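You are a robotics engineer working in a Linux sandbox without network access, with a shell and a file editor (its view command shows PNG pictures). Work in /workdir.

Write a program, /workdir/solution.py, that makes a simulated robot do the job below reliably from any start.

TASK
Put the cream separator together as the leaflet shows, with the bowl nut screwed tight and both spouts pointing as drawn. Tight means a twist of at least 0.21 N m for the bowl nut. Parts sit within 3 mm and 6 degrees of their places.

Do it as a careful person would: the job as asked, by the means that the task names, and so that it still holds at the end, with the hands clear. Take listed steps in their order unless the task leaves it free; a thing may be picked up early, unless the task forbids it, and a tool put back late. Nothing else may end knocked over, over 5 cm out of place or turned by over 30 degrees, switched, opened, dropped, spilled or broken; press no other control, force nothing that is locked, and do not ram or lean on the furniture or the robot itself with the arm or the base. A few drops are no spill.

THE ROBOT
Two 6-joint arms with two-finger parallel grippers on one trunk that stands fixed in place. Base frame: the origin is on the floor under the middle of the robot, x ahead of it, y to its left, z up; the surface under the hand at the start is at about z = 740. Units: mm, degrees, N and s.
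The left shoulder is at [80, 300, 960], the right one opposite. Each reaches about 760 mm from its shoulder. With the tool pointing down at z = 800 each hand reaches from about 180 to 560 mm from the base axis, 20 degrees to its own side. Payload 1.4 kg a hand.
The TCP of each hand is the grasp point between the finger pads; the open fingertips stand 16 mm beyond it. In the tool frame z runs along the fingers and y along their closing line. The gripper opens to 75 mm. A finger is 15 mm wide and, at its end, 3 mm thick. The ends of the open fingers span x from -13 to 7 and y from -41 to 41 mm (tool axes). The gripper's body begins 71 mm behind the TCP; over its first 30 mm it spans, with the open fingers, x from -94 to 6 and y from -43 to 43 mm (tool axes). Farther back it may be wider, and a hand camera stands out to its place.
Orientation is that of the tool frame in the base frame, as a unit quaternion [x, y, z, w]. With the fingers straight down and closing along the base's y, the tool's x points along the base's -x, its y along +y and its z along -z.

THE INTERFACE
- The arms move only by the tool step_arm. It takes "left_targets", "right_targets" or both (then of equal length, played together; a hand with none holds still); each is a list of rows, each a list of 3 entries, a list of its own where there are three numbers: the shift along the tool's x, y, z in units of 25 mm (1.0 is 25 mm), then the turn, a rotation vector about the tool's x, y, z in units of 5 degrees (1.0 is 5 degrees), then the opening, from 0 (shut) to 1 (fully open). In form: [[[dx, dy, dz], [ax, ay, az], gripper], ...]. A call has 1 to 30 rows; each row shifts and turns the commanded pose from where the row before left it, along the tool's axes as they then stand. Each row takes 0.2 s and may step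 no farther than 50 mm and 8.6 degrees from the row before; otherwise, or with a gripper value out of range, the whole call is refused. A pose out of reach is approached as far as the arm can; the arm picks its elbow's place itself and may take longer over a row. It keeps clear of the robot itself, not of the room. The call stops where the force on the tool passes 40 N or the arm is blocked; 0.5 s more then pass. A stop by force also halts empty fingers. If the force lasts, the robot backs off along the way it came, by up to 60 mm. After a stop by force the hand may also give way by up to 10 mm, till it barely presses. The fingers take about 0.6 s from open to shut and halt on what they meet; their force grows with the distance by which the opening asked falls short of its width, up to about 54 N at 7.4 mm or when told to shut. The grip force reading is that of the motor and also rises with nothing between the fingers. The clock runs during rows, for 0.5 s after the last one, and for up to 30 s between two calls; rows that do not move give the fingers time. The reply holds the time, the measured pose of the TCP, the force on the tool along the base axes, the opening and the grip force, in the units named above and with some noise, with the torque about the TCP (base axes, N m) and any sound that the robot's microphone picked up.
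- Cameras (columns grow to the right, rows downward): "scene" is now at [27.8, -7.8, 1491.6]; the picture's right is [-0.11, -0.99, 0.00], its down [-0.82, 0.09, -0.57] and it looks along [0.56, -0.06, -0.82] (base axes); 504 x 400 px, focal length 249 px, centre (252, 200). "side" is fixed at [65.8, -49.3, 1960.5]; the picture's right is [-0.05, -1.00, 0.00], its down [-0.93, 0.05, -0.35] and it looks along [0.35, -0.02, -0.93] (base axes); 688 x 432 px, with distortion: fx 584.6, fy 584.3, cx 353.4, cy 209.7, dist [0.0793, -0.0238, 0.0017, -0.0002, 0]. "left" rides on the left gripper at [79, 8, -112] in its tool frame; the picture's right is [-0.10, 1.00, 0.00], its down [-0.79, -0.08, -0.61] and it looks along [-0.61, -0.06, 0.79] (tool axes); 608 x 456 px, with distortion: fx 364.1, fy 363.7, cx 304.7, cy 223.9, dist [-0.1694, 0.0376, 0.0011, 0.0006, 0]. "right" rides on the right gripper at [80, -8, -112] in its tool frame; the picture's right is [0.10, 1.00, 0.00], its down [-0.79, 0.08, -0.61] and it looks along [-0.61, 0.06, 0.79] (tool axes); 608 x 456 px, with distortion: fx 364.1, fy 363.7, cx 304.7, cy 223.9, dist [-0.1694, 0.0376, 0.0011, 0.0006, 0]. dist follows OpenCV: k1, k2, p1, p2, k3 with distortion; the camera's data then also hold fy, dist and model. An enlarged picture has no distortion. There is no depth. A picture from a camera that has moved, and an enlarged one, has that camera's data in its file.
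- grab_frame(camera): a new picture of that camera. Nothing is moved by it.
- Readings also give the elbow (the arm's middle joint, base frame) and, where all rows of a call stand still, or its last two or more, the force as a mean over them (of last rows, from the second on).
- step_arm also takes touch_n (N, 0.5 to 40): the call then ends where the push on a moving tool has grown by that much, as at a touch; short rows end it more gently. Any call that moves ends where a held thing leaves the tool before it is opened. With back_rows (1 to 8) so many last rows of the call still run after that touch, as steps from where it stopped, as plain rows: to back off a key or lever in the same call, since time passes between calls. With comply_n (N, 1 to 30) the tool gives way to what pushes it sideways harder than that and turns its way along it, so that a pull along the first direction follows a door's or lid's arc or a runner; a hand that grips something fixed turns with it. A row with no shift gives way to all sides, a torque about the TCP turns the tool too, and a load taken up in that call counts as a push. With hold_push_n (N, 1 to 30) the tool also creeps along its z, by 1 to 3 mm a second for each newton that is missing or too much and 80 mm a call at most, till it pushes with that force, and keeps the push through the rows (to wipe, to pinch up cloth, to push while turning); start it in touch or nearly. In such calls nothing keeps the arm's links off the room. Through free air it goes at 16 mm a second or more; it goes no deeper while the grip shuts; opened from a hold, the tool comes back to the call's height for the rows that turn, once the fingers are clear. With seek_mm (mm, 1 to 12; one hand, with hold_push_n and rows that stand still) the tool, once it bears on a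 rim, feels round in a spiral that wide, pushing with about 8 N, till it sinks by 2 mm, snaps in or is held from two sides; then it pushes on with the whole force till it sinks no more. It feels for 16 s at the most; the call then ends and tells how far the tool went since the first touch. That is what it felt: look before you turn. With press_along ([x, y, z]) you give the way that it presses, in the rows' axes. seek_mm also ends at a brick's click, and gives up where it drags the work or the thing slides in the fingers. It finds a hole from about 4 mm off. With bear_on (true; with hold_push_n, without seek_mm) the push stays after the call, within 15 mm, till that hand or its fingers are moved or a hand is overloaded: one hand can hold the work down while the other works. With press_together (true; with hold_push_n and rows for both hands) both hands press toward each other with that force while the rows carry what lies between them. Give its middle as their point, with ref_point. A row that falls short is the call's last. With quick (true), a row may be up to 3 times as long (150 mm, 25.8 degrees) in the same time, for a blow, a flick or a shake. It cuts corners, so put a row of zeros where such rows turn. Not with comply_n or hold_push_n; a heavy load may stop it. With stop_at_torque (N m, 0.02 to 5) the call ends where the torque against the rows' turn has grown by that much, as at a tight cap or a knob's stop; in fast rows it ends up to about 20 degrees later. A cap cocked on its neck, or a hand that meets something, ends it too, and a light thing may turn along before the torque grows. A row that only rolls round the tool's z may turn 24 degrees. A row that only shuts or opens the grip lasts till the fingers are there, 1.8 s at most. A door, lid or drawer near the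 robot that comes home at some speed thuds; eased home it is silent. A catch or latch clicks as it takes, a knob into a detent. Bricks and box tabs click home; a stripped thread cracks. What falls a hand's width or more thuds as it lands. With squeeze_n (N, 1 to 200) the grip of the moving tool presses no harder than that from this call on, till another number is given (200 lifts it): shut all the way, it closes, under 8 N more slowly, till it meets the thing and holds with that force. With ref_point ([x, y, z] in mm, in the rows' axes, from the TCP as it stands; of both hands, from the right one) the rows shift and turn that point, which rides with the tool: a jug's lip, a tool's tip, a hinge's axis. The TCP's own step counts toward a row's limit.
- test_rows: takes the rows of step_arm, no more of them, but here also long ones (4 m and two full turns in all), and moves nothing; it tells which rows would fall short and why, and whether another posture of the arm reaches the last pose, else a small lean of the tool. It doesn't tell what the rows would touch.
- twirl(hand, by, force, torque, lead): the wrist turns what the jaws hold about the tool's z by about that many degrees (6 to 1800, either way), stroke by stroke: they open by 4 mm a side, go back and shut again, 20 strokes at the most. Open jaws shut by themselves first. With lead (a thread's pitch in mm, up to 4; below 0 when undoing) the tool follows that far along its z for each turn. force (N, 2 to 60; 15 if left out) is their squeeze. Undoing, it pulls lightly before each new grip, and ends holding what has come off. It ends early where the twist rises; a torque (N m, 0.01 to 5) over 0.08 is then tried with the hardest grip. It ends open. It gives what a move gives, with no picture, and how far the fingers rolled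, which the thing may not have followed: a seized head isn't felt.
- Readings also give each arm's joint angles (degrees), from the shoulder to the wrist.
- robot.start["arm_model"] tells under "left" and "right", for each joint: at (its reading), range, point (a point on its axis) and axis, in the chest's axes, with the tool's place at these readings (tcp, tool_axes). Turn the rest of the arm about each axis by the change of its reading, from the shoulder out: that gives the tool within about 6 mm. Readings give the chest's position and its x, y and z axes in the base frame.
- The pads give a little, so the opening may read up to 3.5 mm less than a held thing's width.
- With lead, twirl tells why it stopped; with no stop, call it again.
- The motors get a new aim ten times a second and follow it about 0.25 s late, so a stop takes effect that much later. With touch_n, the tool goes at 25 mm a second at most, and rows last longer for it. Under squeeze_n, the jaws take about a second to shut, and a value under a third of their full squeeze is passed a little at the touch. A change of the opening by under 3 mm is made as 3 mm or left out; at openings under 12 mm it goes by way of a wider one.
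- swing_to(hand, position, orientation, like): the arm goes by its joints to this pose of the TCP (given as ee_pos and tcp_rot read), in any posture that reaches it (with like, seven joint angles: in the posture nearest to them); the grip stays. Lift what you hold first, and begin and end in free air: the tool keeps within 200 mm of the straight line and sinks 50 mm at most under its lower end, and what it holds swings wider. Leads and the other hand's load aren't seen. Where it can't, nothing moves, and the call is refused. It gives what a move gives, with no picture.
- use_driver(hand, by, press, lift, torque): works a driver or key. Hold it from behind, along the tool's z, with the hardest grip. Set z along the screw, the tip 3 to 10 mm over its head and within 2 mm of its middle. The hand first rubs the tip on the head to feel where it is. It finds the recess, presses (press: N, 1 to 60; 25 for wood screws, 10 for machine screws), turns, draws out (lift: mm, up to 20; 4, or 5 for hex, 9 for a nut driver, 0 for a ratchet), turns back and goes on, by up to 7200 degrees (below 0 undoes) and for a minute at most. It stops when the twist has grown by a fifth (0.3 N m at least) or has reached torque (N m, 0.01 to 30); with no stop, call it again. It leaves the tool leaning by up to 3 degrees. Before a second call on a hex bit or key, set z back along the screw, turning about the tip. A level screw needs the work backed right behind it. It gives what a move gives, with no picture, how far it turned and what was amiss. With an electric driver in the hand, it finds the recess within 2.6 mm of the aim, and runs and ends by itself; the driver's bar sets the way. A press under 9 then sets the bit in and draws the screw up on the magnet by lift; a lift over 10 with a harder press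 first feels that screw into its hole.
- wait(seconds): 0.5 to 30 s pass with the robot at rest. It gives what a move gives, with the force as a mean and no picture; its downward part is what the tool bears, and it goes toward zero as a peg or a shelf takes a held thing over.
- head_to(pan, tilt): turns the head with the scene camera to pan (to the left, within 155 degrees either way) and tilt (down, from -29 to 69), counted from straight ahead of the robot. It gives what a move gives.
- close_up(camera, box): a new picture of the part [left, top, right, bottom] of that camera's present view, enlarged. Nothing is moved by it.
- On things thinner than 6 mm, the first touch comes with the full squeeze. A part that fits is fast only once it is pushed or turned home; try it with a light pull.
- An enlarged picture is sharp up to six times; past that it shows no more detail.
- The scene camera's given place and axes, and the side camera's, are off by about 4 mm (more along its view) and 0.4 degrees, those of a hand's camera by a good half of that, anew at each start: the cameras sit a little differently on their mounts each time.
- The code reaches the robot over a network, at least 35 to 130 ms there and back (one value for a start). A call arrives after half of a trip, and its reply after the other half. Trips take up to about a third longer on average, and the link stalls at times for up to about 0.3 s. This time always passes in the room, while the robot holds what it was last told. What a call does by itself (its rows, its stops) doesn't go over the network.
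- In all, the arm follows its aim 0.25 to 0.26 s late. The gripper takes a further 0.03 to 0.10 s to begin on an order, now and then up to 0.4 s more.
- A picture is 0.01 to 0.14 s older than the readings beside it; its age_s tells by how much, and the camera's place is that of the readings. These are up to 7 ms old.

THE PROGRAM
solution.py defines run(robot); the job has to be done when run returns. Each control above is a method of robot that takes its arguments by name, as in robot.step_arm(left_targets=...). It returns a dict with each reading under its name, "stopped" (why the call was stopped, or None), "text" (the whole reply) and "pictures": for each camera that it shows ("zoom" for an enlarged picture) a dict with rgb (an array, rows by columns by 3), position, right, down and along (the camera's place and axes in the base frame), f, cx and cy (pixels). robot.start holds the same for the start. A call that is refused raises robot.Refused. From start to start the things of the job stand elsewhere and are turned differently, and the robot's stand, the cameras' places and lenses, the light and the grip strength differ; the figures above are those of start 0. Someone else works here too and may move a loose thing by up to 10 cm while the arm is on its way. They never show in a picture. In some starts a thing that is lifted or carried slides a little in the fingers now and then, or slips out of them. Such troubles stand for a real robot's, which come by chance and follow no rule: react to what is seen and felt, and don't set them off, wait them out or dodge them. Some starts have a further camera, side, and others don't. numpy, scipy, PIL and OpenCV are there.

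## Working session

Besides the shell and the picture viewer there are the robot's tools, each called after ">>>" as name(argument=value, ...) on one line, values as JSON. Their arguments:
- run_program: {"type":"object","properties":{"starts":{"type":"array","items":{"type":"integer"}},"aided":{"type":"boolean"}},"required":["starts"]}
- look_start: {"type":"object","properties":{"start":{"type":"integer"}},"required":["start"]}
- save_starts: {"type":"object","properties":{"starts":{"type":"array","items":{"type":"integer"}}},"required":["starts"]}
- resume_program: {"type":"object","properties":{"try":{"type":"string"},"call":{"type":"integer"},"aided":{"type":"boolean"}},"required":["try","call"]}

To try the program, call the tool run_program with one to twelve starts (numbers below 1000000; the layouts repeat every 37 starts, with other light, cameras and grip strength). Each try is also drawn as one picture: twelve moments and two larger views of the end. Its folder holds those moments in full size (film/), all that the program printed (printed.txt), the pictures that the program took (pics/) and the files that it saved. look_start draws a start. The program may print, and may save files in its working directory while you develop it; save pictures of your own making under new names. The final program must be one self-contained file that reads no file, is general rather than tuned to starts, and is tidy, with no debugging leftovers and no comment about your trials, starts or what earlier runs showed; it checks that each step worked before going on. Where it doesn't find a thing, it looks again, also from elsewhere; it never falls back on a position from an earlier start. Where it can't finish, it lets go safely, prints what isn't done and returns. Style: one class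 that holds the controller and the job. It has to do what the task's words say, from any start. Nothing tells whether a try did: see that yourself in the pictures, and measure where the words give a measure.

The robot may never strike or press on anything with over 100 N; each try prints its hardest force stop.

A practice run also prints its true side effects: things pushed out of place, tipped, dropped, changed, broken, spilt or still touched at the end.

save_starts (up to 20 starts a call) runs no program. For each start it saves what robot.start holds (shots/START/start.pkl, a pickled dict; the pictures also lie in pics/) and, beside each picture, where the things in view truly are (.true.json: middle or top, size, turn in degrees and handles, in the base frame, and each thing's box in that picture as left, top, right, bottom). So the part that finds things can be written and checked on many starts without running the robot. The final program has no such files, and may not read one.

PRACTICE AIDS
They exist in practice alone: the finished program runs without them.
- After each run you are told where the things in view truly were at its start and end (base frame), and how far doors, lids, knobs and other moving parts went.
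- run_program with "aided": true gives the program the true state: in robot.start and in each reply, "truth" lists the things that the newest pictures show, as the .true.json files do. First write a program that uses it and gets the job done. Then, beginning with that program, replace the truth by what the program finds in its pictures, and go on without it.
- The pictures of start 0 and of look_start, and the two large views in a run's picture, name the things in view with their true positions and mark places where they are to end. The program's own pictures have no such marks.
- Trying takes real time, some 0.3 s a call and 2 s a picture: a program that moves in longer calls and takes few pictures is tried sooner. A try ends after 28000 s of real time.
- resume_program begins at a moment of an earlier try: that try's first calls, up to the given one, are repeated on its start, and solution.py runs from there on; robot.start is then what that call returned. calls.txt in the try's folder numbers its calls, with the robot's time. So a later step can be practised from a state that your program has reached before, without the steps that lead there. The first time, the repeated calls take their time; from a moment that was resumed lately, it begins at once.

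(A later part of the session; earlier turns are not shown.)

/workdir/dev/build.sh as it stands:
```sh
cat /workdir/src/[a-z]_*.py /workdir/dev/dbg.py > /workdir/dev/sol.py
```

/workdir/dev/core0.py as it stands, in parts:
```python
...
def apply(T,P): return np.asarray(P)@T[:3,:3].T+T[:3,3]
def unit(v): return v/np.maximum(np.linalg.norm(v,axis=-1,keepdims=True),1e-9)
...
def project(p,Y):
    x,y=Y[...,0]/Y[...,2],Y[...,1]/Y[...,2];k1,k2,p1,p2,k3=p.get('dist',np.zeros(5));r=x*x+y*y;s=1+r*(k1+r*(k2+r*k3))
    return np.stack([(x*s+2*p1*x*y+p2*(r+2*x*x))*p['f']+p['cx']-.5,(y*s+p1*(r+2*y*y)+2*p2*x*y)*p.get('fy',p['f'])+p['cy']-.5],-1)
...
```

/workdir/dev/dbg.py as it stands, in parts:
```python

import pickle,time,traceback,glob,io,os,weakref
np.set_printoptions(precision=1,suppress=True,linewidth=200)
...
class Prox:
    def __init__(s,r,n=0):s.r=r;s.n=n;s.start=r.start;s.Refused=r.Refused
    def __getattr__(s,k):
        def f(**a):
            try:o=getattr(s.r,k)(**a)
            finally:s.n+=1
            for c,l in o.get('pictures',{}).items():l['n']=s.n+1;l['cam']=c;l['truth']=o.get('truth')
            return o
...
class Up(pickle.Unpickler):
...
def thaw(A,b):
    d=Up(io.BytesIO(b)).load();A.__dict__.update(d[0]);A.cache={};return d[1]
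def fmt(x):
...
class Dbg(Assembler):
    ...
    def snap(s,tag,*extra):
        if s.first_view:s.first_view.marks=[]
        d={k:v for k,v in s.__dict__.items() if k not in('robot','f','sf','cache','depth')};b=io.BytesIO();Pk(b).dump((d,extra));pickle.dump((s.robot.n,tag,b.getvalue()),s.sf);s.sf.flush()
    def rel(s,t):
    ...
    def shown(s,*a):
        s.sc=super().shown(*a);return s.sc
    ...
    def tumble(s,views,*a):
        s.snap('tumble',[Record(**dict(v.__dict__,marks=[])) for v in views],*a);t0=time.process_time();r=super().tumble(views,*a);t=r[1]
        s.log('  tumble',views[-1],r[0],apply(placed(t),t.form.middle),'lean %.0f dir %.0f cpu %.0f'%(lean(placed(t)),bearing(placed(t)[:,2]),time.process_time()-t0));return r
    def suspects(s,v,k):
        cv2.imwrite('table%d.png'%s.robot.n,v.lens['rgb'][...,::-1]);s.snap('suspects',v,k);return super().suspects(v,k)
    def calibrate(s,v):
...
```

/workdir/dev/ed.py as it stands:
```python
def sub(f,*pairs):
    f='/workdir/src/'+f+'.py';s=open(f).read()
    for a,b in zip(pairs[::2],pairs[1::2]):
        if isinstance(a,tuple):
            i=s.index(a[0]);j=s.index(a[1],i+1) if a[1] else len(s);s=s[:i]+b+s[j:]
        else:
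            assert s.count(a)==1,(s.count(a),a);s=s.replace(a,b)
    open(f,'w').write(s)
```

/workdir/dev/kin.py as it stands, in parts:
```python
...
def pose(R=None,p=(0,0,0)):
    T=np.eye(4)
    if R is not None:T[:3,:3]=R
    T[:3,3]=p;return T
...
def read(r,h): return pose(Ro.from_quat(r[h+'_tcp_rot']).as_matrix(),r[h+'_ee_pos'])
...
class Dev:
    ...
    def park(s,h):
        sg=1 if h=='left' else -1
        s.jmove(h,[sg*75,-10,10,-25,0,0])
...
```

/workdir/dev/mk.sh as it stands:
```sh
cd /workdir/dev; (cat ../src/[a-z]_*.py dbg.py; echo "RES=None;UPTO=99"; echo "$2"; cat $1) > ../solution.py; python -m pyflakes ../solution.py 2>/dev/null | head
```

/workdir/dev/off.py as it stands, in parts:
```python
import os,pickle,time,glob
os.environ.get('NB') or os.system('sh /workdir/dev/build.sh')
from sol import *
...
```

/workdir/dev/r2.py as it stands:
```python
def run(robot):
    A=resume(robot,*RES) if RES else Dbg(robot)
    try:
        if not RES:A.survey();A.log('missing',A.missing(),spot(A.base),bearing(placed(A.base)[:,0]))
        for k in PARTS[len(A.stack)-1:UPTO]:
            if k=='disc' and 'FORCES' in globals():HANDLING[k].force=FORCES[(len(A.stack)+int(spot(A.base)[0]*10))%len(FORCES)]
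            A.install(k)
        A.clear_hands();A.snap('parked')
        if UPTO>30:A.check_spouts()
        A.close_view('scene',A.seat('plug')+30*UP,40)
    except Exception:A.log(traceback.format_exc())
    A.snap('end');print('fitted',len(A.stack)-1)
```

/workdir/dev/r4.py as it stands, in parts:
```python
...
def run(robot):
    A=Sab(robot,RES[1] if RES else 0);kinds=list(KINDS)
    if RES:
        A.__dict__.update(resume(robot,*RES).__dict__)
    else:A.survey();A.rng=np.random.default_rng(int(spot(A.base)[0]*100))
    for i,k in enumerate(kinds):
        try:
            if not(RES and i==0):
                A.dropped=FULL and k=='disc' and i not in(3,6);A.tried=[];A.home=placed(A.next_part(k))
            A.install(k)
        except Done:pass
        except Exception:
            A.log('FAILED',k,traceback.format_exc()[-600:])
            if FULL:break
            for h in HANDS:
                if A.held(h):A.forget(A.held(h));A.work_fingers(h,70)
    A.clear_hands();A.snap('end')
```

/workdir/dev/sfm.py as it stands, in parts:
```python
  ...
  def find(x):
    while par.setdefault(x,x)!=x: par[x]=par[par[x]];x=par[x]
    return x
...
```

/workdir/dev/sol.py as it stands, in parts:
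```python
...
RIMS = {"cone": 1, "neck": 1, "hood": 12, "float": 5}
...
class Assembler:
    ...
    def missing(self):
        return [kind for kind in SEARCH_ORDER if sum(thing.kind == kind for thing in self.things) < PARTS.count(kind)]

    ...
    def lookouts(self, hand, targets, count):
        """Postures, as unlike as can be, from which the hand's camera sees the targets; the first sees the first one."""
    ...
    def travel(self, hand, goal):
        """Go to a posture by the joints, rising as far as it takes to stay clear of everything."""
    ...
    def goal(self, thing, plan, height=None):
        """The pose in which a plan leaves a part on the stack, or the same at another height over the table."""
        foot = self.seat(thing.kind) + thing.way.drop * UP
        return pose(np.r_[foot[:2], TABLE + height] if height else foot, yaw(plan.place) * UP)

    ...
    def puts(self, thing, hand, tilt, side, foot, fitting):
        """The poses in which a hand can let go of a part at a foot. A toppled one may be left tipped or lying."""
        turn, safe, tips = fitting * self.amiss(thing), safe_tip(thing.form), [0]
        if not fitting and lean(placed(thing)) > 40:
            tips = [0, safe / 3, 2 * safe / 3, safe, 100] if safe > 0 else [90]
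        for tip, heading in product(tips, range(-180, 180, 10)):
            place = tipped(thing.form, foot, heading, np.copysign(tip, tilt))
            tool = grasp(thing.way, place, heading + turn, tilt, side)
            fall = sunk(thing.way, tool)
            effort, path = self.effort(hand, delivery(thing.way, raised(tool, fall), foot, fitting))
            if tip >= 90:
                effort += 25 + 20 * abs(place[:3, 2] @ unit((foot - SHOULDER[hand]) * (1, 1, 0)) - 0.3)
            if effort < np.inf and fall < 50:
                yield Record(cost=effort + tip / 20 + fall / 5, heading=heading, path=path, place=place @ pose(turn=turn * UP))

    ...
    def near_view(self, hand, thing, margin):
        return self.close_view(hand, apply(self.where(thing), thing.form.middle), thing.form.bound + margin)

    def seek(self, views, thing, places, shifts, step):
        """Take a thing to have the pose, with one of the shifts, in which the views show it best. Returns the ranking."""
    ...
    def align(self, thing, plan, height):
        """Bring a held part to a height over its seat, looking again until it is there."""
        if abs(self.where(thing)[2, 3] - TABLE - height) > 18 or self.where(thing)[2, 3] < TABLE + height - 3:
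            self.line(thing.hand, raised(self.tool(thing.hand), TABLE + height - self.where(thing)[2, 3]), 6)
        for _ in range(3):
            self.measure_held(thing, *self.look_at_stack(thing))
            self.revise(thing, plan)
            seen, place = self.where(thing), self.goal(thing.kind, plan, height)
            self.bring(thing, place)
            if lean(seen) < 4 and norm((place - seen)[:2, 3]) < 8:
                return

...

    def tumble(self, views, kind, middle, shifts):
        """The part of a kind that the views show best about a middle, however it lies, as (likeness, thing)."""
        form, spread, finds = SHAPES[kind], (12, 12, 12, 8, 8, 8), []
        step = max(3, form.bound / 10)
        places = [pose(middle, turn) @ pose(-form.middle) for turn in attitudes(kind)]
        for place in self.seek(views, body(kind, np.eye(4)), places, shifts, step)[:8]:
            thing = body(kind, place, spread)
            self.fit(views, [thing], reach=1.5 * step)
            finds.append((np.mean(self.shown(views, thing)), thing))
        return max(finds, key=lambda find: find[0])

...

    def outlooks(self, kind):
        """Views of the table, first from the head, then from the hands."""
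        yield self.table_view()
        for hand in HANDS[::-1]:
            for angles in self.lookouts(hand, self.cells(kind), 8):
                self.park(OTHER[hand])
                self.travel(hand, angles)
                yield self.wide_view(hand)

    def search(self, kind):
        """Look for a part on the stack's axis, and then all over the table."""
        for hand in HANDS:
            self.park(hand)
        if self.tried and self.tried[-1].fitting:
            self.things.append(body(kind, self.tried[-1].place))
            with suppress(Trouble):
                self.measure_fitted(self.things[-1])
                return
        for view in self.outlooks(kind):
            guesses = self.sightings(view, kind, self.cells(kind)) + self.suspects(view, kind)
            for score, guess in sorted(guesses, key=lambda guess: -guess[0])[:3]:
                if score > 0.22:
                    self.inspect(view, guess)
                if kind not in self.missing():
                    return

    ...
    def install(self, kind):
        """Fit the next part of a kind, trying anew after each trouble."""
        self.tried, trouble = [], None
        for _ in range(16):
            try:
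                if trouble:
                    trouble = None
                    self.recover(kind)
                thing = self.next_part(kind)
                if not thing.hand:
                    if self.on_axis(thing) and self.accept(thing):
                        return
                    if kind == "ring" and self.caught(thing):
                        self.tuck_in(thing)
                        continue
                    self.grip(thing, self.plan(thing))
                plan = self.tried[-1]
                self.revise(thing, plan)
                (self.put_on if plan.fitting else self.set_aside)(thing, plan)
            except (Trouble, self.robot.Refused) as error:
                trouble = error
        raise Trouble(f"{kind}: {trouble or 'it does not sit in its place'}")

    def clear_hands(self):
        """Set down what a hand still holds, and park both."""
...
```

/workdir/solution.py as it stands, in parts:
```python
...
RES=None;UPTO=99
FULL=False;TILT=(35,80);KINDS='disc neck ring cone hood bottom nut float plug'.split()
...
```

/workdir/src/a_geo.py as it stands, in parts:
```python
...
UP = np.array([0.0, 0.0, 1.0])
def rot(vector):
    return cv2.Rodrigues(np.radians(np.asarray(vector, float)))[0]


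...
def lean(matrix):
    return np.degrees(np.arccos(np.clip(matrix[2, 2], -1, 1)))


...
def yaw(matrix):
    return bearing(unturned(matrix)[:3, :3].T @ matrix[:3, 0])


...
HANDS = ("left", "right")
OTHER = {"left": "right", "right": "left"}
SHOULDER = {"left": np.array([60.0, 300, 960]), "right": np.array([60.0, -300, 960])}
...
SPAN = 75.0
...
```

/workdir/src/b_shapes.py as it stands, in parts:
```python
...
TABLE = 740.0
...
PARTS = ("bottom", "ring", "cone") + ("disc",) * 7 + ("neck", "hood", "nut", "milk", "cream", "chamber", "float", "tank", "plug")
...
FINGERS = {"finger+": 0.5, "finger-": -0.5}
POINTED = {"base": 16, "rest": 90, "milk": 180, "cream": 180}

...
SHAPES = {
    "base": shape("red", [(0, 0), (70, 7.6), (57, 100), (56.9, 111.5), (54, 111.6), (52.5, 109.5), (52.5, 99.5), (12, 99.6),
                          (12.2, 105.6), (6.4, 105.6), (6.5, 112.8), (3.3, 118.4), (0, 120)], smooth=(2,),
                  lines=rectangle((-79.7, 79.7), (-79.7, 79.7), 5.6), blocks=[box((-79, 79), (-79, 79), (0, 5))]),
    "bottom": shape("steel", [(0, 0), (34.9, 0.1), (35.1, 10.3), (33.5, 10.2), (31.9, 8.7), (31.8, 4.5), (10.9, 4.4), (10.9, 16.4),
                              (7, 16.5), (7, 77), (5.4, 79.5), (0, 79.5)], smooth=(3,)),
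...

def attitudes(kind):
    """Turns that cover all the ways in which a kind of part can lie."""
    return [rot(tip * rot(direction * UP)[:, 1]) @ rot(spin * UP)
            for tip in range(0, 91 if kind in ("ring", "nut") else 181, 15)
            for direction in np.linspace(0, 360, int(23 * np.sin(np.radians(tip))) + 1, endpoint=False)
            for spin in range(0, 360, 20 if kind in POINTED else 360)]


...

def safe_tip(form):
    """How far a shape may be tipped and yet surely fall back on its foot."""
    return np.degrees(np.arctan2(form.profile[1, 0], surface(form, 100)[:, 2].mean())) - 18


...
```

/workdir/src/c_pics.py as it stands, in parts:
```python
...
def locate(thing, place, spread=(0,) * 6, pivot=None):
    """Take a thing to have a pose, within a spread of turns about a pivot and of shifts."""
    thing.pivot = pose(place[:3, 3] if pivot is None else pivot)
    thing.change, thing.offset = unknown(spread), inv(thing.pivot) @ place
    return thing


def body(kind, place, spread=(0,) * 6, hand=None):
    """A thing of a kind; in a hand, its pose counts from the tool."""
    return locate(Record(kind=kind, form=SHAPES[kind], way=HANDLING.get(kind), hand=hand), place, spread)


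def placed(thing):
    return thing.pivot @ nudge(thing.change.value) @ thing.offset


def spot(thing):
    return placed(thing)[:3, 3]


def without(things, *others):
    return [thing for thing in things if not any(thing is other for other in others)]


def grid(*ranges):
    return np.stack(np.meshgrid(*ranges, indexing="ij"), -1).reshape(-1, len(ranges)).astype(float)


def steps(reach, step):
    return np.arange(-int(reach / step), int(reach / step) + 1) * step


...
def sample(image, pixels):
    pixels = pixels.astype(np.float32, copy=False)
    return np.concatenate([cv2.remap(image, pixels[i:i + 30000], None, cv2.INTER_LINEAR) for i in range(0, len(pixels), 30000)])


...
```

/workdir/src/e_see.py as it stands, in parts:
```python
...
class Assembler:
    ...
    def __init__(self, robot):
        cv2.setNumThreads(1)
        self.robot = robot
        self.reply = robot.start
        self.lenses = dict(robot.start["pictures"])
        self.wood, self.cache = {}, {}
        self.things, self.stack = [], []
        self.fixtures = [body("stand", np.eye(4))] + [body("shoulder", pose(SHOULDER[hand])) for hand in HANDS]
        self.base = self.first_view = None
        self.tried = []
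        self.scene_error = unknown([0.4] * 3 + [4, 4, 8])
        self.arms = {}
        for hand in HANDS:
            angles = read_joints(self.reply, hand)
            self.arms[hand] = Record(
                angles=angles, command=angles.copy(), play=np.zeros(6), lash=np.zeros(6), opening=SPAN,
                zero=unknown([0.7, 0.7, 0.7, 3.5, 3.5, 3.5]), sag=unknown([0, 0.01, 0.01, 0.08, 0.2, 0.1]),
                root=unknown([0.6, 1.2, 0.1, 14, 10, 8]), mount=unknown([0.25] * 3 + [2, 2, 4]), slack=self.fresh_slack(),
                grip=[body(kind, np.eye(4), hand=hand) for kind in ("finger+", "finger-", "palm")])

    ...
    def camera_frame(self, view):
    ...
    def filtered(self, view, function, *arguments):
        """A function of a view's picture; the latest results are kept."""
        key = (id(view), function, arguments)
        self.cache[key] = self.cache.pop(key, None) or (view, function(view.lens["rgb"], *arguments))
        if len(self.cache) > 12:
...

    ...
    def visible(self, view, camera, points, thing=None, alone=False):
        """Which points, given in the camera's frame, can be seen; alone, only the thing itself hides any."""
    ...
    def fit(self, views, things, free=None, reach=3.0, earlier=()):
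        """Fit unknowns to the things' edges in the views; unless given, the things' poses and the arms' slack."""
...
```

```bash
cd /workdir/runs; for d in 021_start17 019_start6 019_start10 019_start4 022_start14 020_start0; do echo "== $d"; grep -B4 -A1 'left the tool' $d/log.txt | grep -v "settle\|sweep\|work_f" | cut -c1-130; done; for f in 019*/log.txt 02[0-4]*/log.txt; do echo -n "$(dirname $f):$(grep -c 'accept.*True' $f) "; done; cat ../dev/slides.py
```

```text
== 021_start17
#454 593s     like hood pic455 0.52 agree 0.90 [-0.   0.   0.  -0.  -0.2 -0.1]
#466 606s   !! grip RuntimeError('stopped in row 6 (right hand): the held thing left the tool; the commanded pose is now the measu
#466 606s  recover hood
--
#867 1108s     like tank pic868 0.37 agree 0.71 [ 1.  -1.1  0.7 -0.2 -0.1  1.7]
#867 1108s  put tank l t45 s-1 h-10 turn-60 c2.0
#868 1110s   !! put RuntimeError('stopped in row 6 (left hand): the held thing left the tool; the commanded pose is now the measur
#868 1110s  recover tank
== 019_start6
#739 1016s       like nut pic740 0.63 agree 0.89 [-0.3  0.2 -0.  -0.2  0.3  0.4]
#739 1016s    measure_fitted left nut -> [ -0.2   0.3 -11.6]
--
#762 1043s     like nut pic763 0.83 agree 0.89 [ 0.2 -2.  -0.1 -0.6  0.   0. ]
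#762 1043s  put nut l t30 s0 h-30 turn30 c2.2
#763 1045s   !! put RuntimeError('stopped in row 3 (left hand): the held thing left the tool; the commanded pose is now the measur
#763 1045s  recover nut
== 019_start10
#106 198s     like ring pic107 0.42 agree 0.66 [-0.8  0.3  1.2 -0.  -0.3  1.2]
#106 198s  put ring l t45 s-1 h-40 turn20 c7.3
#107 200s   !! put RuntimeError('stopped in row 7 (left hand): the held thing left the tool; the commanded pose is now the measure
#107 200s  recover ring
== 019_start4
#148 256s     like cone pic149 0.55 agree 0.68 [-0.   0.3  0.  -0.7  0.  -0.4]
#148 256s  put cone r t20 s0 h-20 turn50 c0.3
#149 259s   !! put RuntimeError('stopped in row 8 (right hand): the held thing left the tool; the commanded pose is now the measur
#149 259s  recover cone
== 022_start14
#112 232s     see ring pic113 0.30 [   3.6 -269.9   32.8] lean [ 1.5 -0.4] d [-1.1 -1.1 -1.9] 2
#112 232s  put_on ring r t25 s-1 h-70 y90 c8.6
#113 235s   TEXT ['heard: thud']
#113 235s   !! put_on RuntimeError('stopped in row 9 (right hand): the held thing left the tool; the commanded pose is now the mea
#113 235s  recover ring
== 020_start0
#73 151s     like bottom pic74 0.45 agree 0.80 [ 0.1  0.3 -0.1  0.7  0.1 -2. ]
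#73 151s  put bottom r t30 s0 h0 turn60 c0.7
#74 153s   !! put RuntimeError('stopped in row 6 (right hand): the held thing left the tool; the commanded pose is now the measure
#74 153s  recover bottom
019_start0:0 019_start1:0 019_start10:0 019_start12:0 019_start2:0 019_start4:0 019_start6:0 019_start8:0 020_start0:0 020_start12:0 020_start3:0 021_start11:0 021_start13:0 021_start14:0 021_start15:0 021_start16:0 021_start17:0 021_start18:0 021_start20:0 021_start3:0 021_start5:0 021_start7:0 021_start9:0 022_start14:5 022_start9:5 023_start14:0 024_start20:19 024_start21:19 024_start22:19 024_start23:19 024_start25:1 024_start26:19 024_start3:11 024_start7:19 from off import *
import sys
A=Assembler.__new__(Assembler)
for d in sorted(glob.glob('/workdir/runs/%03d_*'%int(sys.argv[1]))):
    last=None;o=[]
    for m,tg,b in snaps(d):
        if tg=='fit':
            v,t=thaw(A,b)
            if t is None:continue
            if not t.hand:last=None;continue
            P=placed(t);p=np.array(HANDLING[t.kind].point);X=inv(t.offset)[:3,3]
            if last is None:last=pose(p)@t.offset
            e=apply(P,X)-apply(last,X);r=rotvec(P@inv(last));last=P
            if norm(e)>3 or norm(r)>4:o.append('%s#%d %s %s'%(t.kind,m+1,e.round(1),r.round()))
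    print(d[-8:],*o,sep='\n   ')
```

```bash
cd /workdir/dev; cat > /tmp/e1.py <<'EOF'
import sys;sys.path.insert(0,'/workdir/dev')
from ed import sub
sub('j_job','self.goal(thing.kind, plan, height)','self.goal(thing, plan, height)',
('    def tumble(self','    def outlooks(self'),'''    def tumble(self, views, kind, ground, ray, shifts):
        """The part of a kind that the views show best, however it lies, as (likeness, thing); a ray leads from the ground to it."""
        form, finds = SHAPES[kind], []
        step = max(3, form.bound / 10)
        places = [pose(ground + ray * depth(form, turn, form.middle) / ray[2], turn) @ pose(-form.middle) for turn in attitudes(kind)]
        for place in self.seek(views, body(kind, np.eye(4)), places, shifts, step)[:8]:
            thing = body(kind, place, (12, 12, 12, 8, 8, 8 if len(views) > 1 else 3))
            self.fit(views, [thing], reach=1.5 * step)
            score = np.mean(self.shown(views, thing))
            finds.append((score * (spot(thing)[2] - depth(form, placed(thing)) > TABLE - 5), thing))
        return max(finds, key=lambda find: find[0])

    def suspects(self, view, kind):
        """Parts of a kind in any pose, where a view shows their colour and something new, as (likeness, thing)."""
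        xs, ys, bound = range(-260, 340, 3), range(-640, 640, 3), SHAPES[kind].bound
        table, camera = apply(placed(self.base), grid(xs, ys, [0])), self.camera_frame(view)[0]

        def on_table(source, *function):
            pixels = project(source.lens, apply(inv(self.camera_frame(source)[0]), table))
            return sample(self.filtered(source, *function), pixels.reshape(len(xs), len(ys), 2))

        if view.camera == "scene":
            change = on_table(view, tones) - on_table(self.first_view, tones)
            new = norm(change - np.median(change, axis=(0, 1)), axis=2) > 0.12
        else:
            new = self.visible(view, camera, apply(inv(camera), table)).reshape(len(xs), len(ys))
        weight = cv2.GaussianBlur(new * on_table(view, colour_field, SHAPES[kind].colour, view.wood, True), (0, 0), bound / 5).ravel()
        weight *= np.min([norm(table - SHOULDER[hand], axis=1) for hand in HANDS], axis=0) < 800
        found = []
        while len(found) < 6 and weight.max() > 0.02:
            centre = table[weight.argmax()]
            weight[norm(table - centre, axis=1) < 1.3 * bound] = 0
            ray = unit(camera[:3, 3] - centre)
            points = centre + np.outer(range(1, 330, 3), ray)
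            ground = points[self.visible(view, camera, apply(inv(camera), points)).argmax()]
            found.append(self.tumble([view], kind, ground, ray, grid(*[steps(0.7 * bound, max(2.5, bound / 12))] * 2, [0])))
        return found

    def inspect(self, sighting, guess):
        """Look from two more sides at what may be a lost part, and keep it if it is one."""
        kind, middle = guess.kind, apply(placed(guess), guess.form.middle)
        ray = unit(self.camera_frame(sighting)[0][:3, 3] - middle)
        hand, views = min(HANDS, key=lambda hand: norm(middle - SHOULDER[hand])), [sighting]
        self.inspected.append(middle)
        self.park(OTHER[hand])
        for angles in self.lookouts(hand, [middle], 2):
            self.travel(hand, angles)
            views.append(self.near_view(hand, guess, 45))
        drop = min(middle[2] - TABLE, depth(guess.form, placed(guess), guess.form.middle) + 25)
        score, thing = self.tumble(views, kind, middle - ray * drop / ray[2], ray, np.outer(range(-3, 60, 3), ray))
        if score > 0.33 and len(views) > 1 and all(norm(spot(other) - spot(thing)) > 12 for other in self.things if other.kind == kind):
            if lean(placed(thing)) < 4:
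                locate(thing, pose(spot(thing), yaw(placed(thing)) * UP))
            if lean(placed(thing)) > 135 and kind in RIMS:
                width = 2 * thing.form.radius
                thing.way = Record(**dict(vars(thing.way), height=RIMS[kind], width=width, opening=min(width + 14, SPAN)))
            self.things.append(thing)

    def promise(self, guess):
        """How well a view shows a supposed part, less for each time that its place has been inspected before."""
        score, thing = guess
        return score * 0.75 ** sum(norm(apply(placed(thing), thing.form.middle) - middle) < 25 for middle in self.inspected)

''',
('            for score, guess in sorted(guesses','                if kind not in self.missing():\n                    return'),
'''            for _ in range(3):
                guess = max(guesses, key=self.promise, default=None)
                if guess and self.promise(guess) > 0.2:
                    guesses = without(guesses, guess)
                    self.inspect(view, guess[1])
''',
'self.tried, trouble = [], None','self.tried, self.inspected, trouble = [], [], None')
sub('e_see','self.tried = []','self.tried, self.inspected = [], []')
sub('b_shapes',('def attitudes(kind)','def safe_tip('),'''def depth(form, turn, point=(0, 0, 0)):
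    """How far a shape that is turned so reaches below a point of it."""
    return turn[2, :3] @ point - (form.profile @ (-norm(turn[:2, 2]), turn[2, 2])).min()


def attitudes(kind):
    """Turns that cover all the ways in which a kind of part can lie, most finely those on its side."""
    tips = [(tip, 23) for tip in range(0, 91 if kind in ("ring", "nut") else 181, 15)] + [(LYING.get(kind, 90), 59)]
    return [rot(tip * rot(direction * UP)[:, 1]) @ rot(spin * UP) for tip, count in tips
            for direction in np.linspace(0, 360, int(count * np.sin(np.radians(tip))) + 1, endpoint=False)
            for spin in range(0, 360, 20 if kind in POINTED else 360)]


def tipped(form, ground, heading, tip):
    """The pose of a shape over a spot on the ground that it touches, tipped toward a heading."""
    turn = rot(tip * rot(heading * UP)[:, 1])
    return pose(ground - np.r_[form.middle[2] * turn[:2, 2], -depth(form, turn)], turn)


''','POINTED = {','''# The tilt at which a part rests on its side, where that is not a right angle.
LYING = {"bottom": 113, "cone": 113, "neck": 122}
POINTED = {''')
sub('h_plan','tips = [0, safe / 3, 2 * safe / 3, safe, 100] if safe > 0 else [90]','tips = [0, safe / 3, 2 * safe / 3, safe] * int(safe > 0) + [LYING.get(thing.kind, 90)]')
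EOF
python /tmp/e1.py
python - <<'EOF'
s=open('/workdir/dev/dbg.py').read()
s=s.replace("import pickle,time,traceback,glob,io,os,weakref","import pickle,time,traceback,glob,io,os,weakref,zlib\nclass Limit(Exception):pass")
s=s.replace("s.r=r;s.n=n;","s.r=r;s.n=n;s.limit=n+1700;")
s=s.replace("        def f(**a):\n","        def f(**a):\n            if s.n>s.limit:s.limit+=40;raise Limit()\n")
s=s.replace("d=Up(io.BytesIO(b)).load()","d=Up(io.BytesIO(zlib.decompress(b) if b[0]==120 else b)).load()")
s=s.replace("tag,b.getvalue())","tag,zlib.compress(b.getvalue()))")
s=s.replace("cv2.imwrite('table%d.png'%s.robot.n,v.lens['rgb'][...,::-1]);","v.camera=='scene' and cv2.imwrite('table%d.png'%s.robot.n,v.lens['rgb'][...,::-1]);")
open('/workdir/dev/dbg.py','w').write(s)
s=open('/workdir/dev/r4.py').read()
s=s.replace("        try:\n            if not(RES","        A.robot.limit=A.robot.n+(LIM if 'LIM' in globals() else 260)\n        try:\n            if not(RES")
s=s.replace("            if FULL:break\n","            if FULL:break\n            A.robot.limit=1e9\n")
s=s.replace("    A.clear_hands();A.snap","    A.robot.limit=1e9;A.clear_hands();A.snap")
open('/workdir/dev/r4.py','w').write(s)
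EOF
rm /workdir/runs/025_start*/table[0-9][0-9][0-9][0-9].png; sh mk.sh r2.py; cat > t.py <<'EOF'
from off import *
for k in PARTS[::1]:
    f=SHAPES[k];print(k,'%.0f'%safe_tip(f),len(attitudes(k)),end=' | ')
EOF
python t.py
```

```text
bottom 51 237 | ring 68 163 | cone 43 237 | disc 61 242 | disc 61 242 | disc 61 242 | disc 61 242 | disc 61 242 | disc 61 242 | disc 61 242 | neck 54 233 | hood 30 242 | nut 52 163 | milk 36 4356 | cream 55 4356 | chamber 53 242 | float 56 242 | tank 35 242 | plug -14 242 | 
```

>>> run_program(starts=[25,3,27,28,29,30,31,32], aided=true)

```text
start 25: the program ran to its end; ended at 1331 s after 1064 calls; force stops 0; side effects: none; picture: runs/026_start25/film.png
truly, at the start (base frame, mm): bowl bottom middle [632.0, -71.0, 780.0], turned -89.0 degrees; rubber ring middle [511.0, -230.0, 751.0], turned -111.0 degrees; distributor cone middle [607.0, -334.0, 759.0], turned -128.0 degrees; cone disc middle [324.0, -152.0, 768.0], turned -91.0 degrees; cone disc middle [324.0, -234.0, 768.0], turned -91.0 degrees; cone disc middle [323.0, -316.0, 768.0], turned -91.0 degrees; cone disc middle [322.0, -398.0, 768.0], turned -91.0 degrees; cone disc middle [406.0, -153.0, 768.0], turned -91.0 degrees; cone disc middle [406.0, -235.0, 768.0], turned -91.0 degrees; cone disc middle [404.0, -399.0, 768.0], turned -91.0 degrees; necked disc middle [405.0, -317.0, 773.0], turned -91.0 degrees; bowl hood middle [626.0, -167.0, 769.0], turned 60.0 degrees; milk spout middle [594.0, 216.0, 769.0], turned 139.0 degrees; cream spout middle [368.0, 415.0, 757.0], turned -90.0 degrees; float chamber middle [374.0, 191.0, 761.0], turned 66.0 degrees; float middle [313.0, -44.0, 753.0], turned -76.0 degrees
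truly, at the end (base frame, mm): bowl bottom middle [500.0, 30.0, 886.0], turned -96.0 degrees; rubber ring middle [501.0, 30.0, 853.0], turned -165.0 degrees; distributor cone middle [501.0, 30.0, 882.0], turned -85.0 degrees; cone disc middle [501.0, 30.0, 878.0], turned -71.0 degrees; cone disc middle [501.0, 30.0, 881.0], turned -68.0 degrees; cone disc middle [500.0, 30.0, 884.0], turned -109.0 degrees; cone disc middle [500.0, 29.0, 887.0], turned 10.0 degrees; cone disc middle [501.0, 30.0, 869.0], turned -80.0 degrees; cone disc middle [500.0, 30.0, 872.0], turned -48.0 degrees; cone disc middle [500.0, 29.0, 875.0], turned -40.0 degrees; necked disc middle [501.0, 29.0, 895.0], turned -129.0 degrees; bowl hood middle [501.0, 30.0, 884.0], turned 2.0 degrees; milk spout middle [501.0, 64.0, 874.0], turned 88.0 degrees; cream spout middle [500.0, -3.0, 914.0], turned -90.0 degrees; float chamber middle [501.0, 29.0, 945.0], turned 47.0 degrees; float middle [501.0, 31.0, 947.0], turned -15.0 degrees
fitted 19

start 3: the program ran to its end; ended at 1282 s after 956 calls; force stops 0; side effects: none; picture: runs/026_start3/film.png
truly, at the start (base frame, mm): bowl bottom middle [646.0, -151.0, 780.0], turned -159.0 degrees; rubber ring middle [501.0, -327.0, 751.0], turned -57.0 degrees; distributor cone middle [585.0, -440.0, 759.0], turned -64.0 degrees; cone disc middle [303.0, -276.0, 768.0], turned -89.0 degrees; cone disc middle [305.0, -358.0, 768.0], turned -89.0 degrees; cone disc middle [307.0, -440.0, 768.0], turned -89.0 degrees; cone disc middle [310.0, -522.0, 768.0], turned -89.0 degrees; cone disc middle [385.0, -274.0, 768.0], turned -89.0 degrees; cone disc middle [387.0, -356.0, 768.0], turned -89.0 degrees; cone disc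 middle [391.0, -520.0, 768.0], turned -89.0 degrees; necked disc middle [389.0, -438.0, 773.0], turned -89.0 degrees; bowl hood middle [610.0, -287.0, 769.0], turned 143.0 degrees; milk spout middle [564.0, 72.0, 769.0], turned 161.0 degrees; cream spout middle [315.0, 352.0, 757.0], turned 70.0 degrees; float chamber middle [348.0, 65.0, 761.0], turned -95.0 degrees; float middle [344.0, -46.0, 753.0], turned -100.0 degrees
truly, at the end (base frame, mm): bowl bottom middle [500.0, -120.0, 886.0], turned -157.0 degrees; rubber ring middle [501.0, -119.0, 853.0], turned 12.0 degrees; distributor cone middle [500.0, -120.0, 882.0], turned -38.0 degrees; cone disc middle [501.0, -120.0, 887.0], turned -63.0 degrees; cone disc middle [501.0, -120.0, 884.0], turned -50.0 degrees; cone disc middle [501.0, -121.0, 881.0], turned -114.0 degrees; cone disc middle [500.0, -120.0, 878.0], turned -43.0 degrees; cone disc middle [500.0, -120.0, 875.0], turned -73.0 degrees; cone disc middle [501.0, -120.0, 872.0], turned -110.0 degrees; cone disc middle [500.0, -121.0, 869.0], turned -41.0 degrees; necked disc middle [501.0, -120.0, 895.0], turned -63.0 degrees; bowl hood middle [500.0, -119.0, 884.0], turned 150.0 degrees; milk spout middle [501.0, -87.0, 874.0], turned 90.0 degrees; cream spout middle [502.0, -153.0, 914.0], turned -89.0 degrees; float chamber middle [501.0, -119.0, 945.0], turned -125.0 degrees; float middle [502.0, -120.0, 947.0], turned -121.0 degrees
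fitted 19

start 27: the program ran to its end; ended at 1315 s after 1065 calls; force stops 0; side effects: none; picture: runs/026_start27/film.png
truly, at the start (base frame, mm): bowl bottom middle [454.0, -413.0, 780.0], turned -31.0 degrees; rubber ring middle [528.0, -210.0, 751.0], turned -106.0 degrees; distributor cone middle [640.0, -260.0, 759.0], turned -111.0 degrees; cone disc middle [314.0, -52.0, 768.0], turned -93.0 degrees; cone disc middle [309.0, -134.0, 768.0], turned -93.0 degrees; cone disc middle [304.0, -216.0, 768.0], turned -93.0 degrees; cone disc middle [299.0, -298.0, 768.0], turned -93.0 degrees; cone disc middle [396.0, -57.0, 768.0], turned -93.0 degrees; cone disc middle [391.0, -139.0, 768.0], turned -93.0 degrees; cone disc middle [381.0, -302.0, 768.0], turned -93.0 degrees; necked disc middle [386.0, -221.0, 773.0], turned -93.0 degrees; bowl hood middle [579.0, -69.0, 769.0], turned -172.0 degrees; milk spout middle [676.0, 267.0, 769.0], turned -65.0 degrees; cream spout middle [337.0, 485.0, 757.0], turned -77.0 degrees; float chamber middle [463.0, 267.0, 761.0], turned -63.0 degrees; float middle [329.0, 159.0, 753.0], turned 88.0 degrees
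truly, at the end (base frame, mm): bowl bottom middle [500.0, 80.0, 886.0], turned 27.0 degrees; rubber ring middle [499.0, 80.0, 853.0], turned -159.0 degrees; distributor cone middle [500.0, 79.0, 882.0], turned -79.0 degrees; cone disc middle [499.0, 79.0, 878.0], turned -75.0 degrees; cone disc middle [500.0, 79.0, 881.0], turned -73.0 degrees; cone disc middle [499.0, 79.0, 884.0], turned -141.0 degrees; cone disc middle [499.0, 79.0, 887.0], turned -51.0 degrees; cone disc middle [499.0, 79.0, 869.0], turned -91.0 degrees; cone disc middle [500.0, 80.0, 872.0], turned -22.0 degrees; cone disc middle [499.0, 79.0, 875.0], turned -32.0 degrees; necked disc middle [499.0, 79.0, 895.0], turned -113.0 degrees; bowl hood middle [499.0, 80.0, 884.0], turned -83.0 degrees; milk spout middle [502.0, 113.0, 874.0], turned 88.0 degrees; cream spout middle [502.0, 47.0, 914.0], turned -90.0 degrees; float chamber middle [503.0, 80.0, 945.0], turned -75.0 degrees; float middle [502.0, 80.0, 947.0], turned 98.0 degrees
fitted 19

start 28: the program ran to its end; ended at 1269 s after 994 calls; force stops 0; side effects: none; picture: runs/026_start28/film.png
truly, at the start (base frame, mm): bowl bottom middle [536.0, -199.0, 780.0], turned -64.0 degrees; rubber ring middle [466.0, -367.0, 751.0], turned -92.0 degrees; distributor cone middle [566.0, -344.0, 759.0], turned 140.0 degrees; cone disc middle [286.0, -251.0, 768.0], turned -88.0 degrees; cone disc middle [289.0, -333.0, 768.0], turned -88.0 degrees; cone disc middle [292.0, -415.0, 768.0], turned -88.0 degrees; cone disc middle [295.0, -497.0, 768.0], turned -88.0 degrees; cone disc middle [368.0, -248.0, 768.0], turned -88.0 degrees; cone disc middle [371.0, -330.0, 768.0], turned -88.0 degrees; cone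 disc middle [377.0, -493.0, 768.0], turned -88.0 degrees; necked disc middle [374.0, -412.0, 773.0], turned -88.0 degrees; bowl hood middle [568.0, -545.0, 769.0], turned 36.0 degrees; milk spout middle [552.0, 128.0, 769.0], turned -166.0 degrees; cream spout middle [297.0, 282.0, 757.0], turned 82.0 degrees; float chamber middle [307.0, 77.0, 761.0], turned 10.0 degrees; float middle [229.0, -57.0, 753.0], turned -120.0 degrees
truly, at the end (base frame, mm): bowl bottom middle [450.0, -70.0, 886.0], turned -36.0 degrees; rubber ring middle [450.0, -69.0, 853.0], turned 34.0 degrees; distributor cone middle [450.0, -71.0, 882.0], turned 165.0 degrees; cone disc middle [450.0, -71.0, 887.0], turned -84.0 degrees; cone disc middle [450.0, -71.0, 884.0], turned -27.0 degrees; cone disc middle [450.0, -70.0, 881.0], turned -108.0 degrees; cone disc middle [450.0, -71.0, 878.0], turned -21.0 degrees; cone disc middle [449.0, -72.0, 875.0], turned -75.0 degrees; cone disc middle [450.0, -72.0, 872.0], turned -78.0 degrees; cone disc middle [450.0, -71.0, 869.0], turned -33.0 degrees; necked disc middle [450.0, -71.0, 895.0], turned -55.0 degrees; bowl hood middle [449.0, -71.0, 884.0], turned 56.0 degrees; milk spout middle [451.0, -37.0, 874.0], turned 90.0 degrees; cream spout middle [451.0, -102.0, 914.0], turned -90.0 degrees; float chamber middle [451.0, -68.0, 945.0], turned -19.0 degrees; float middle [452.0, -69.0, 947.0], turned 179.0 degrees
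fitted 19

start 29: the program ran to its end; ended at 1296 s after 1028 calls; force stops 0; side effects: none; picture: runs/026_start29/film.png
truly, at the start (base frame, mm): bowl bottom middle [603.0, -117.0, 780.0], turned 33.0 degrees; rubber ring middle [509.0, -344.0, 751.0], turned -99.0 degrees; distributor cone middle [579.0, -266.0, 759.0], turned 95.0 degrees; cone disc middle [283.0, -249.0, 768.0], turned -87.0 degrees; cone disc middle [287.0, -331.0, 768.0], turned -87.0 degrees; cone disc middle [291.0, -413.0, 768.0], turned -87.0 degrees; cone disc middle [295.0, -495.0, 768.0], turned -87.0 degrees; cone disc middle [365.0, -245.0, 768.0], turned -87.0 degrees; cone disc middle [369.0, -327.0, 768.0], turned -87.0 degrees; cone disc middle [376.0, -491.0, 768.0], turned -87.0 degrees; necked disc middle [373.0, -409.0, 773.0], turned -87.0 degrees; bowl hood middle [475.0, -440.0, 769.0], turned -26.0 degrees; milk spout middle [647.0, 74.0, 769.0], turned 143.0 degrees; cream spout middle [312.0, 295.0, 757.0], turned -91.0 degrees; float chamber middle [274.0, 79.0, 761.0], turned 43.0 degrees; float middle [448.0, 124.0, 753.0], turned -68.0 degrees
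truly, at the end (base frame, mm): bowl bottom middle [450.0, -70.0, 886.0], turned 23.0 degrees; rubber ring middle [451.0, -71.0, 853.0], turned -151.0 degrees; distributor cone middle [450.0, -70.0, 882.0], turned 110.0 degrees; cone disc middle [451.0, -70.0, 887.0], turned -108.0 degrees; cone disc middle [451.0, -70.0, 884.0], turned -30.0 degrees; cone disc middle [450.0, -69.0, 881.0], turned -96.0 degrees; cone disc middle [451.0, -70.0, 878.0], turned -31.0 degrees; cone disc middle [450.0, -69.0, 875.0], turned -77.0 degrees; cone disc middle [451.0, -70.0, 872.0], turned -76.0 degrees; cone disc middle [450.0, -70.0, 869.0], turned -38.0 degrees; necked disc middle [450.0, -70.0, 895.0], turned -50.0 degrees; bowl hood middle [451.0, -70.0, 884.0], turned 7.0 degrees; milk spout middle [451.0, -38.0, 874.0], turned 89.0 degrees; cream spout middle [450.0, -102.0, 914.0], turned -90.0 degrees; float chamber middle [451.0, -69.0, 945.0], turned 14.0 degrees; float middle [450.0, -69.0, 947.0], turned -88.0 degrees
fitted 19

start 30: the program ran to its end; ended at 1461 s after 1151 calls; force stops 0; side effects: none; picture: runs/026_start30/film.png
truly, at the start (base frame, mm): bowl bottom middle [546.0, -268.0, 780.0], turned 29.0 degrees; rubber ring middle [567.0, -415.0, 751.0], turned -90.0 degrees; distributor cone middle [486.0, -547.0, 759.0], turned -92.0 degrees; cone disc middle [310.0, -297.0, 768.0], turned -93.0 degrees; cone disc middle [307.0, -379.0, 768.0], turned -93.0 degrees; cone disc middle [303.0, -461.0, 768.0], turned -93.0 degrees; cone disc middle [299.0, -543.0, 768.0], turned -93.0 degrees; cone disc middle [392.0, -301.0, 768.0], turned -93.0 degrees; cone disc middle [389.0, -382.0, 768.0], turned -93.0 degrees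; cone disc middle [381.0, -546.0, 768.0], turned -93.0 degrees; necked disc middle [385.0, -464.0, 773.0], turned -93.0 degrees; bowl hood middle [680.0, -207.0, 769.0], turned -62.0 degrees; milk spout middle [562.0, 69.0, 769.0], turned 129.0 degrees; cream spout middle [354.0, 323.0, 757.0], turned 124.0 degrees; float chamber middle [354.0, 40.0, 761.0], turned -94.0 degrees; float middle [346.0, -162.0, 753.0], turned -45.0 degrees
truly, at the end (base frame, mm): bowl bottom middle [500.0, -120.0, 886.0], turned 24.0 degrees; rubber ring middle [499.0, -121.0, 853.0], turned -7.0 degrees; distributor cone middle [500.0, -120.0, 882.0], turned -27.0 degrees; cone disc middle [500.0, -119.0, 878.0], turned -87.0 degrees; cone disc middle [500.0, -119.0, 881.0], turned -58.0 degrees; cone disc middle [500.0, -120.0, 884.0], turned -105.0 degrees; cone disc middle [501.0, -119.0, 887.0], turned -36.0 degrees; cone disc middle [501.0, -120.0, 869.0], turned -87.0 degrees; cone disc middle [501.0, -119.0, 872.0], turned -106.0 degrees; cone disc middle [501.0, -120.0, 875.0], turned -46.0 degrees; necked disc middle [501.0, -119.0, 895.0], turned -66.0 degrees; bowl hood middle [500.0, -120.0, 884.0], turned -66.0 degrees; milk spout middle [500.0, -88.0, 874.0], turned 89.0 degrees; cream spout middle [501.0, -154.0, 914.0], turned -90.0 degrees; float chamber middle [502.0, -120.0, 945.0], turned -110.0 degrees; float middle [502.0, -121.0, 947.0], turned -54.0 degrees
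fitted 19

start 31: the program ran to its end; ended at 1286 s after 1002 calls; force stops 0; side effects: none; picture: runs/026_start31/film.png
truly, at the start (base frame, mm): bowl bottom middle [474.0, -225.0, 780.0], turned -104.0 degrees; rubber ring middle [544.0, -371.0, 751.0], turned -85.0 degrees; distributor cone middle [375.0, -588.0, 759.0], turned -83.0 degrees; cone disc middle [300.0, -237.0, 768.0], turned -90.0 degrees; cone disc middle [299.0, -319.0, 768.0], turned -90.0 degrees; cone disc middle [299.0, -401.0, 768.0], turned -90.0 degrees; cone disc middle [298.0, -483.0, 768.0], turned -90.0 degrees; cone disc middle [382.0, -238.0, 768.0], turned -90.0 degrees; cone disc middle [381.0, -320.0, 768.0], turned -90.0 degrees; cone disc middle [380.0, -484.0, 768.0], turned -90.0 degrees; necked disc middle [381.0, -402.0, 773.0], turned -90.0 degrees; bowl hood middle [646.0, -375.0, 769.0], turned -95.0 degrees; milk spout middle [621.0, 102.0, 769.0], turned 107.0 degrees; cream spout middle [431.0, 387.0, 757.0], turned 91.0 degrees; float chamber middle [412.0, 118.0, 761.0], turned -49.0 degrees; float middle [348.0, -10.0, 753.0], turned 3.0 degrees
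truly, at the end (base frame, mm): bowl bottom middle [500.0, -70.0, 886.0], turned -96.0 degrees; rubber ring middle [499.0, -70.0, 853.0], turned -15.0 degrees; distributor cone middle [499.0, -70.0, 882.0], turned -27.0 degrees; cone disc middle [500.0, -70.0, 878.0], turned -134.0 degrees; cone disc middle [499.0, -71.0, 881.0], turned -33.0 degrees; cone disc middle [499.0, -70.0, 884.0], turned -103.0 degrees; cone disc middle [499.0, -70.0, 887.0], turned -35.0 degrees; cone disc middle [499.0, -70.0, 869.0], turned -85.0 degrees; cone disc middle [499.0, -70.0, 872.0], turned -96.0 degrees; cone disc middle [500.0, -70.0, 875.0], turned -44.0 degrees; necked disc middle [500.0, -70.0, 895.0], turned -38.0 degrees; bowl hood middle [500.0, -71.0, 884.0], turned -104.0 degrees; milk spout middle [501.0, -37.0, 874.0], turned 90.0 degrees; cream spout middle [502.0, -103.0, 914.0], turned -90.0 degrees; float chamber middle [503.0, -71.0, 945.0], turned -39.0 degrees; float middle [501.0, -71.0, 947.0], turned -11.0 degrees
fitted 19

start 32: the program ran to its end; ended at 1313 s after 985 calls; force stops 0; side effects: none; picture: runs/026_start32/film.png
truly, at the start (base frame, mm): bowl bottom middle [456.0, -87.0, 780.0], turned -100.0 degrees; rubber ring middle [499.0, -187.0, 751.0], turned -54.0 degrees; distributor cone middle [619.0, 37.0, 759.0], turned 56.0 degrees; cone disc middle [260.0, -56.0, 768.0], turned -89.0 degrees; cone disc middle [261.0, -138.0, 768.0], turned -89.0 degrees; cone disc middle [262.0, -220.0, 768.0], turned -89.0 degrees; cone disc middle [264.0, -302.0, 768.0], turned -89.0 degrees; cone disc middle [342.0, -55.0, 768.0], turned -89.0 degrees; cone disc middle [343.0, -137.0, 768.0], turned -89.0 degrees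; cone disc middle [346.0, -301.0, 768.0], turned -89.0 degrees; necked disc middle [344.0, -219.0, 773.0], turned -89.0 degrees; bowl hood middle [550.0, -297.0, 769.0], turned -69.0 degrees; milk spout middle [586.0, 266.0, 769.0], turned 166.0 degrees; cream spout middle [297.0, 511.0, 757.0], turned -177.0 degrees; float chamber middle [326.0, 285.0, 761.0], turned 6.0 degrees; float middle [273.0, 58.0, 753.0], turned 38.0 degrees
truly, at the end (base frame, mm): bowl bottom middle [450.0, 80.0, 886.0], turned -97.0 degrees; rubber ring middle [450.0, 81.0, 853.0], turned -21.0 degrees; distributor cone middle [450.0, 80.0, 882.0], turned 68.0 degrees; cone disc middle [450.0, 80.0, 887.0], turned -68.0 degrees; cone disc middle [451.0, 79.0, 884.0], turned -59.0 degrees; cone disc middle [450.0, 80.0, 881.0], turned -18.0 degrees; cone disc middle [450.0, 79.0, 878.0], turned -62.0 degrees; cone disc middle [450.0, 80.0, 875.0], turned -77.0 degrees; cone disc middle [450.0, 80.0, 872.0], turned -6.0 degrees; cone disc middle [449.0, 80.0, 869.0], turned -26.0 degrees; necked disc middle [450.0, 80.0, 895.0], turned -121.0 degrees; bowl hood middle [450.0, 81.0, 884.0], turned -39.0 degrees; milk spout middle [450.0, 112.0, 874.0], turned 89.0 degrees; cream spout middle [450.0, 45.0, 914.0], turned -90.0 degrees; float chamber middle [451.0, 79.0, 945.0], turned -43.0 degrees; float middle [452.0, 80.0, 947.0], turned 69.0 degrees
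fitted 19
```

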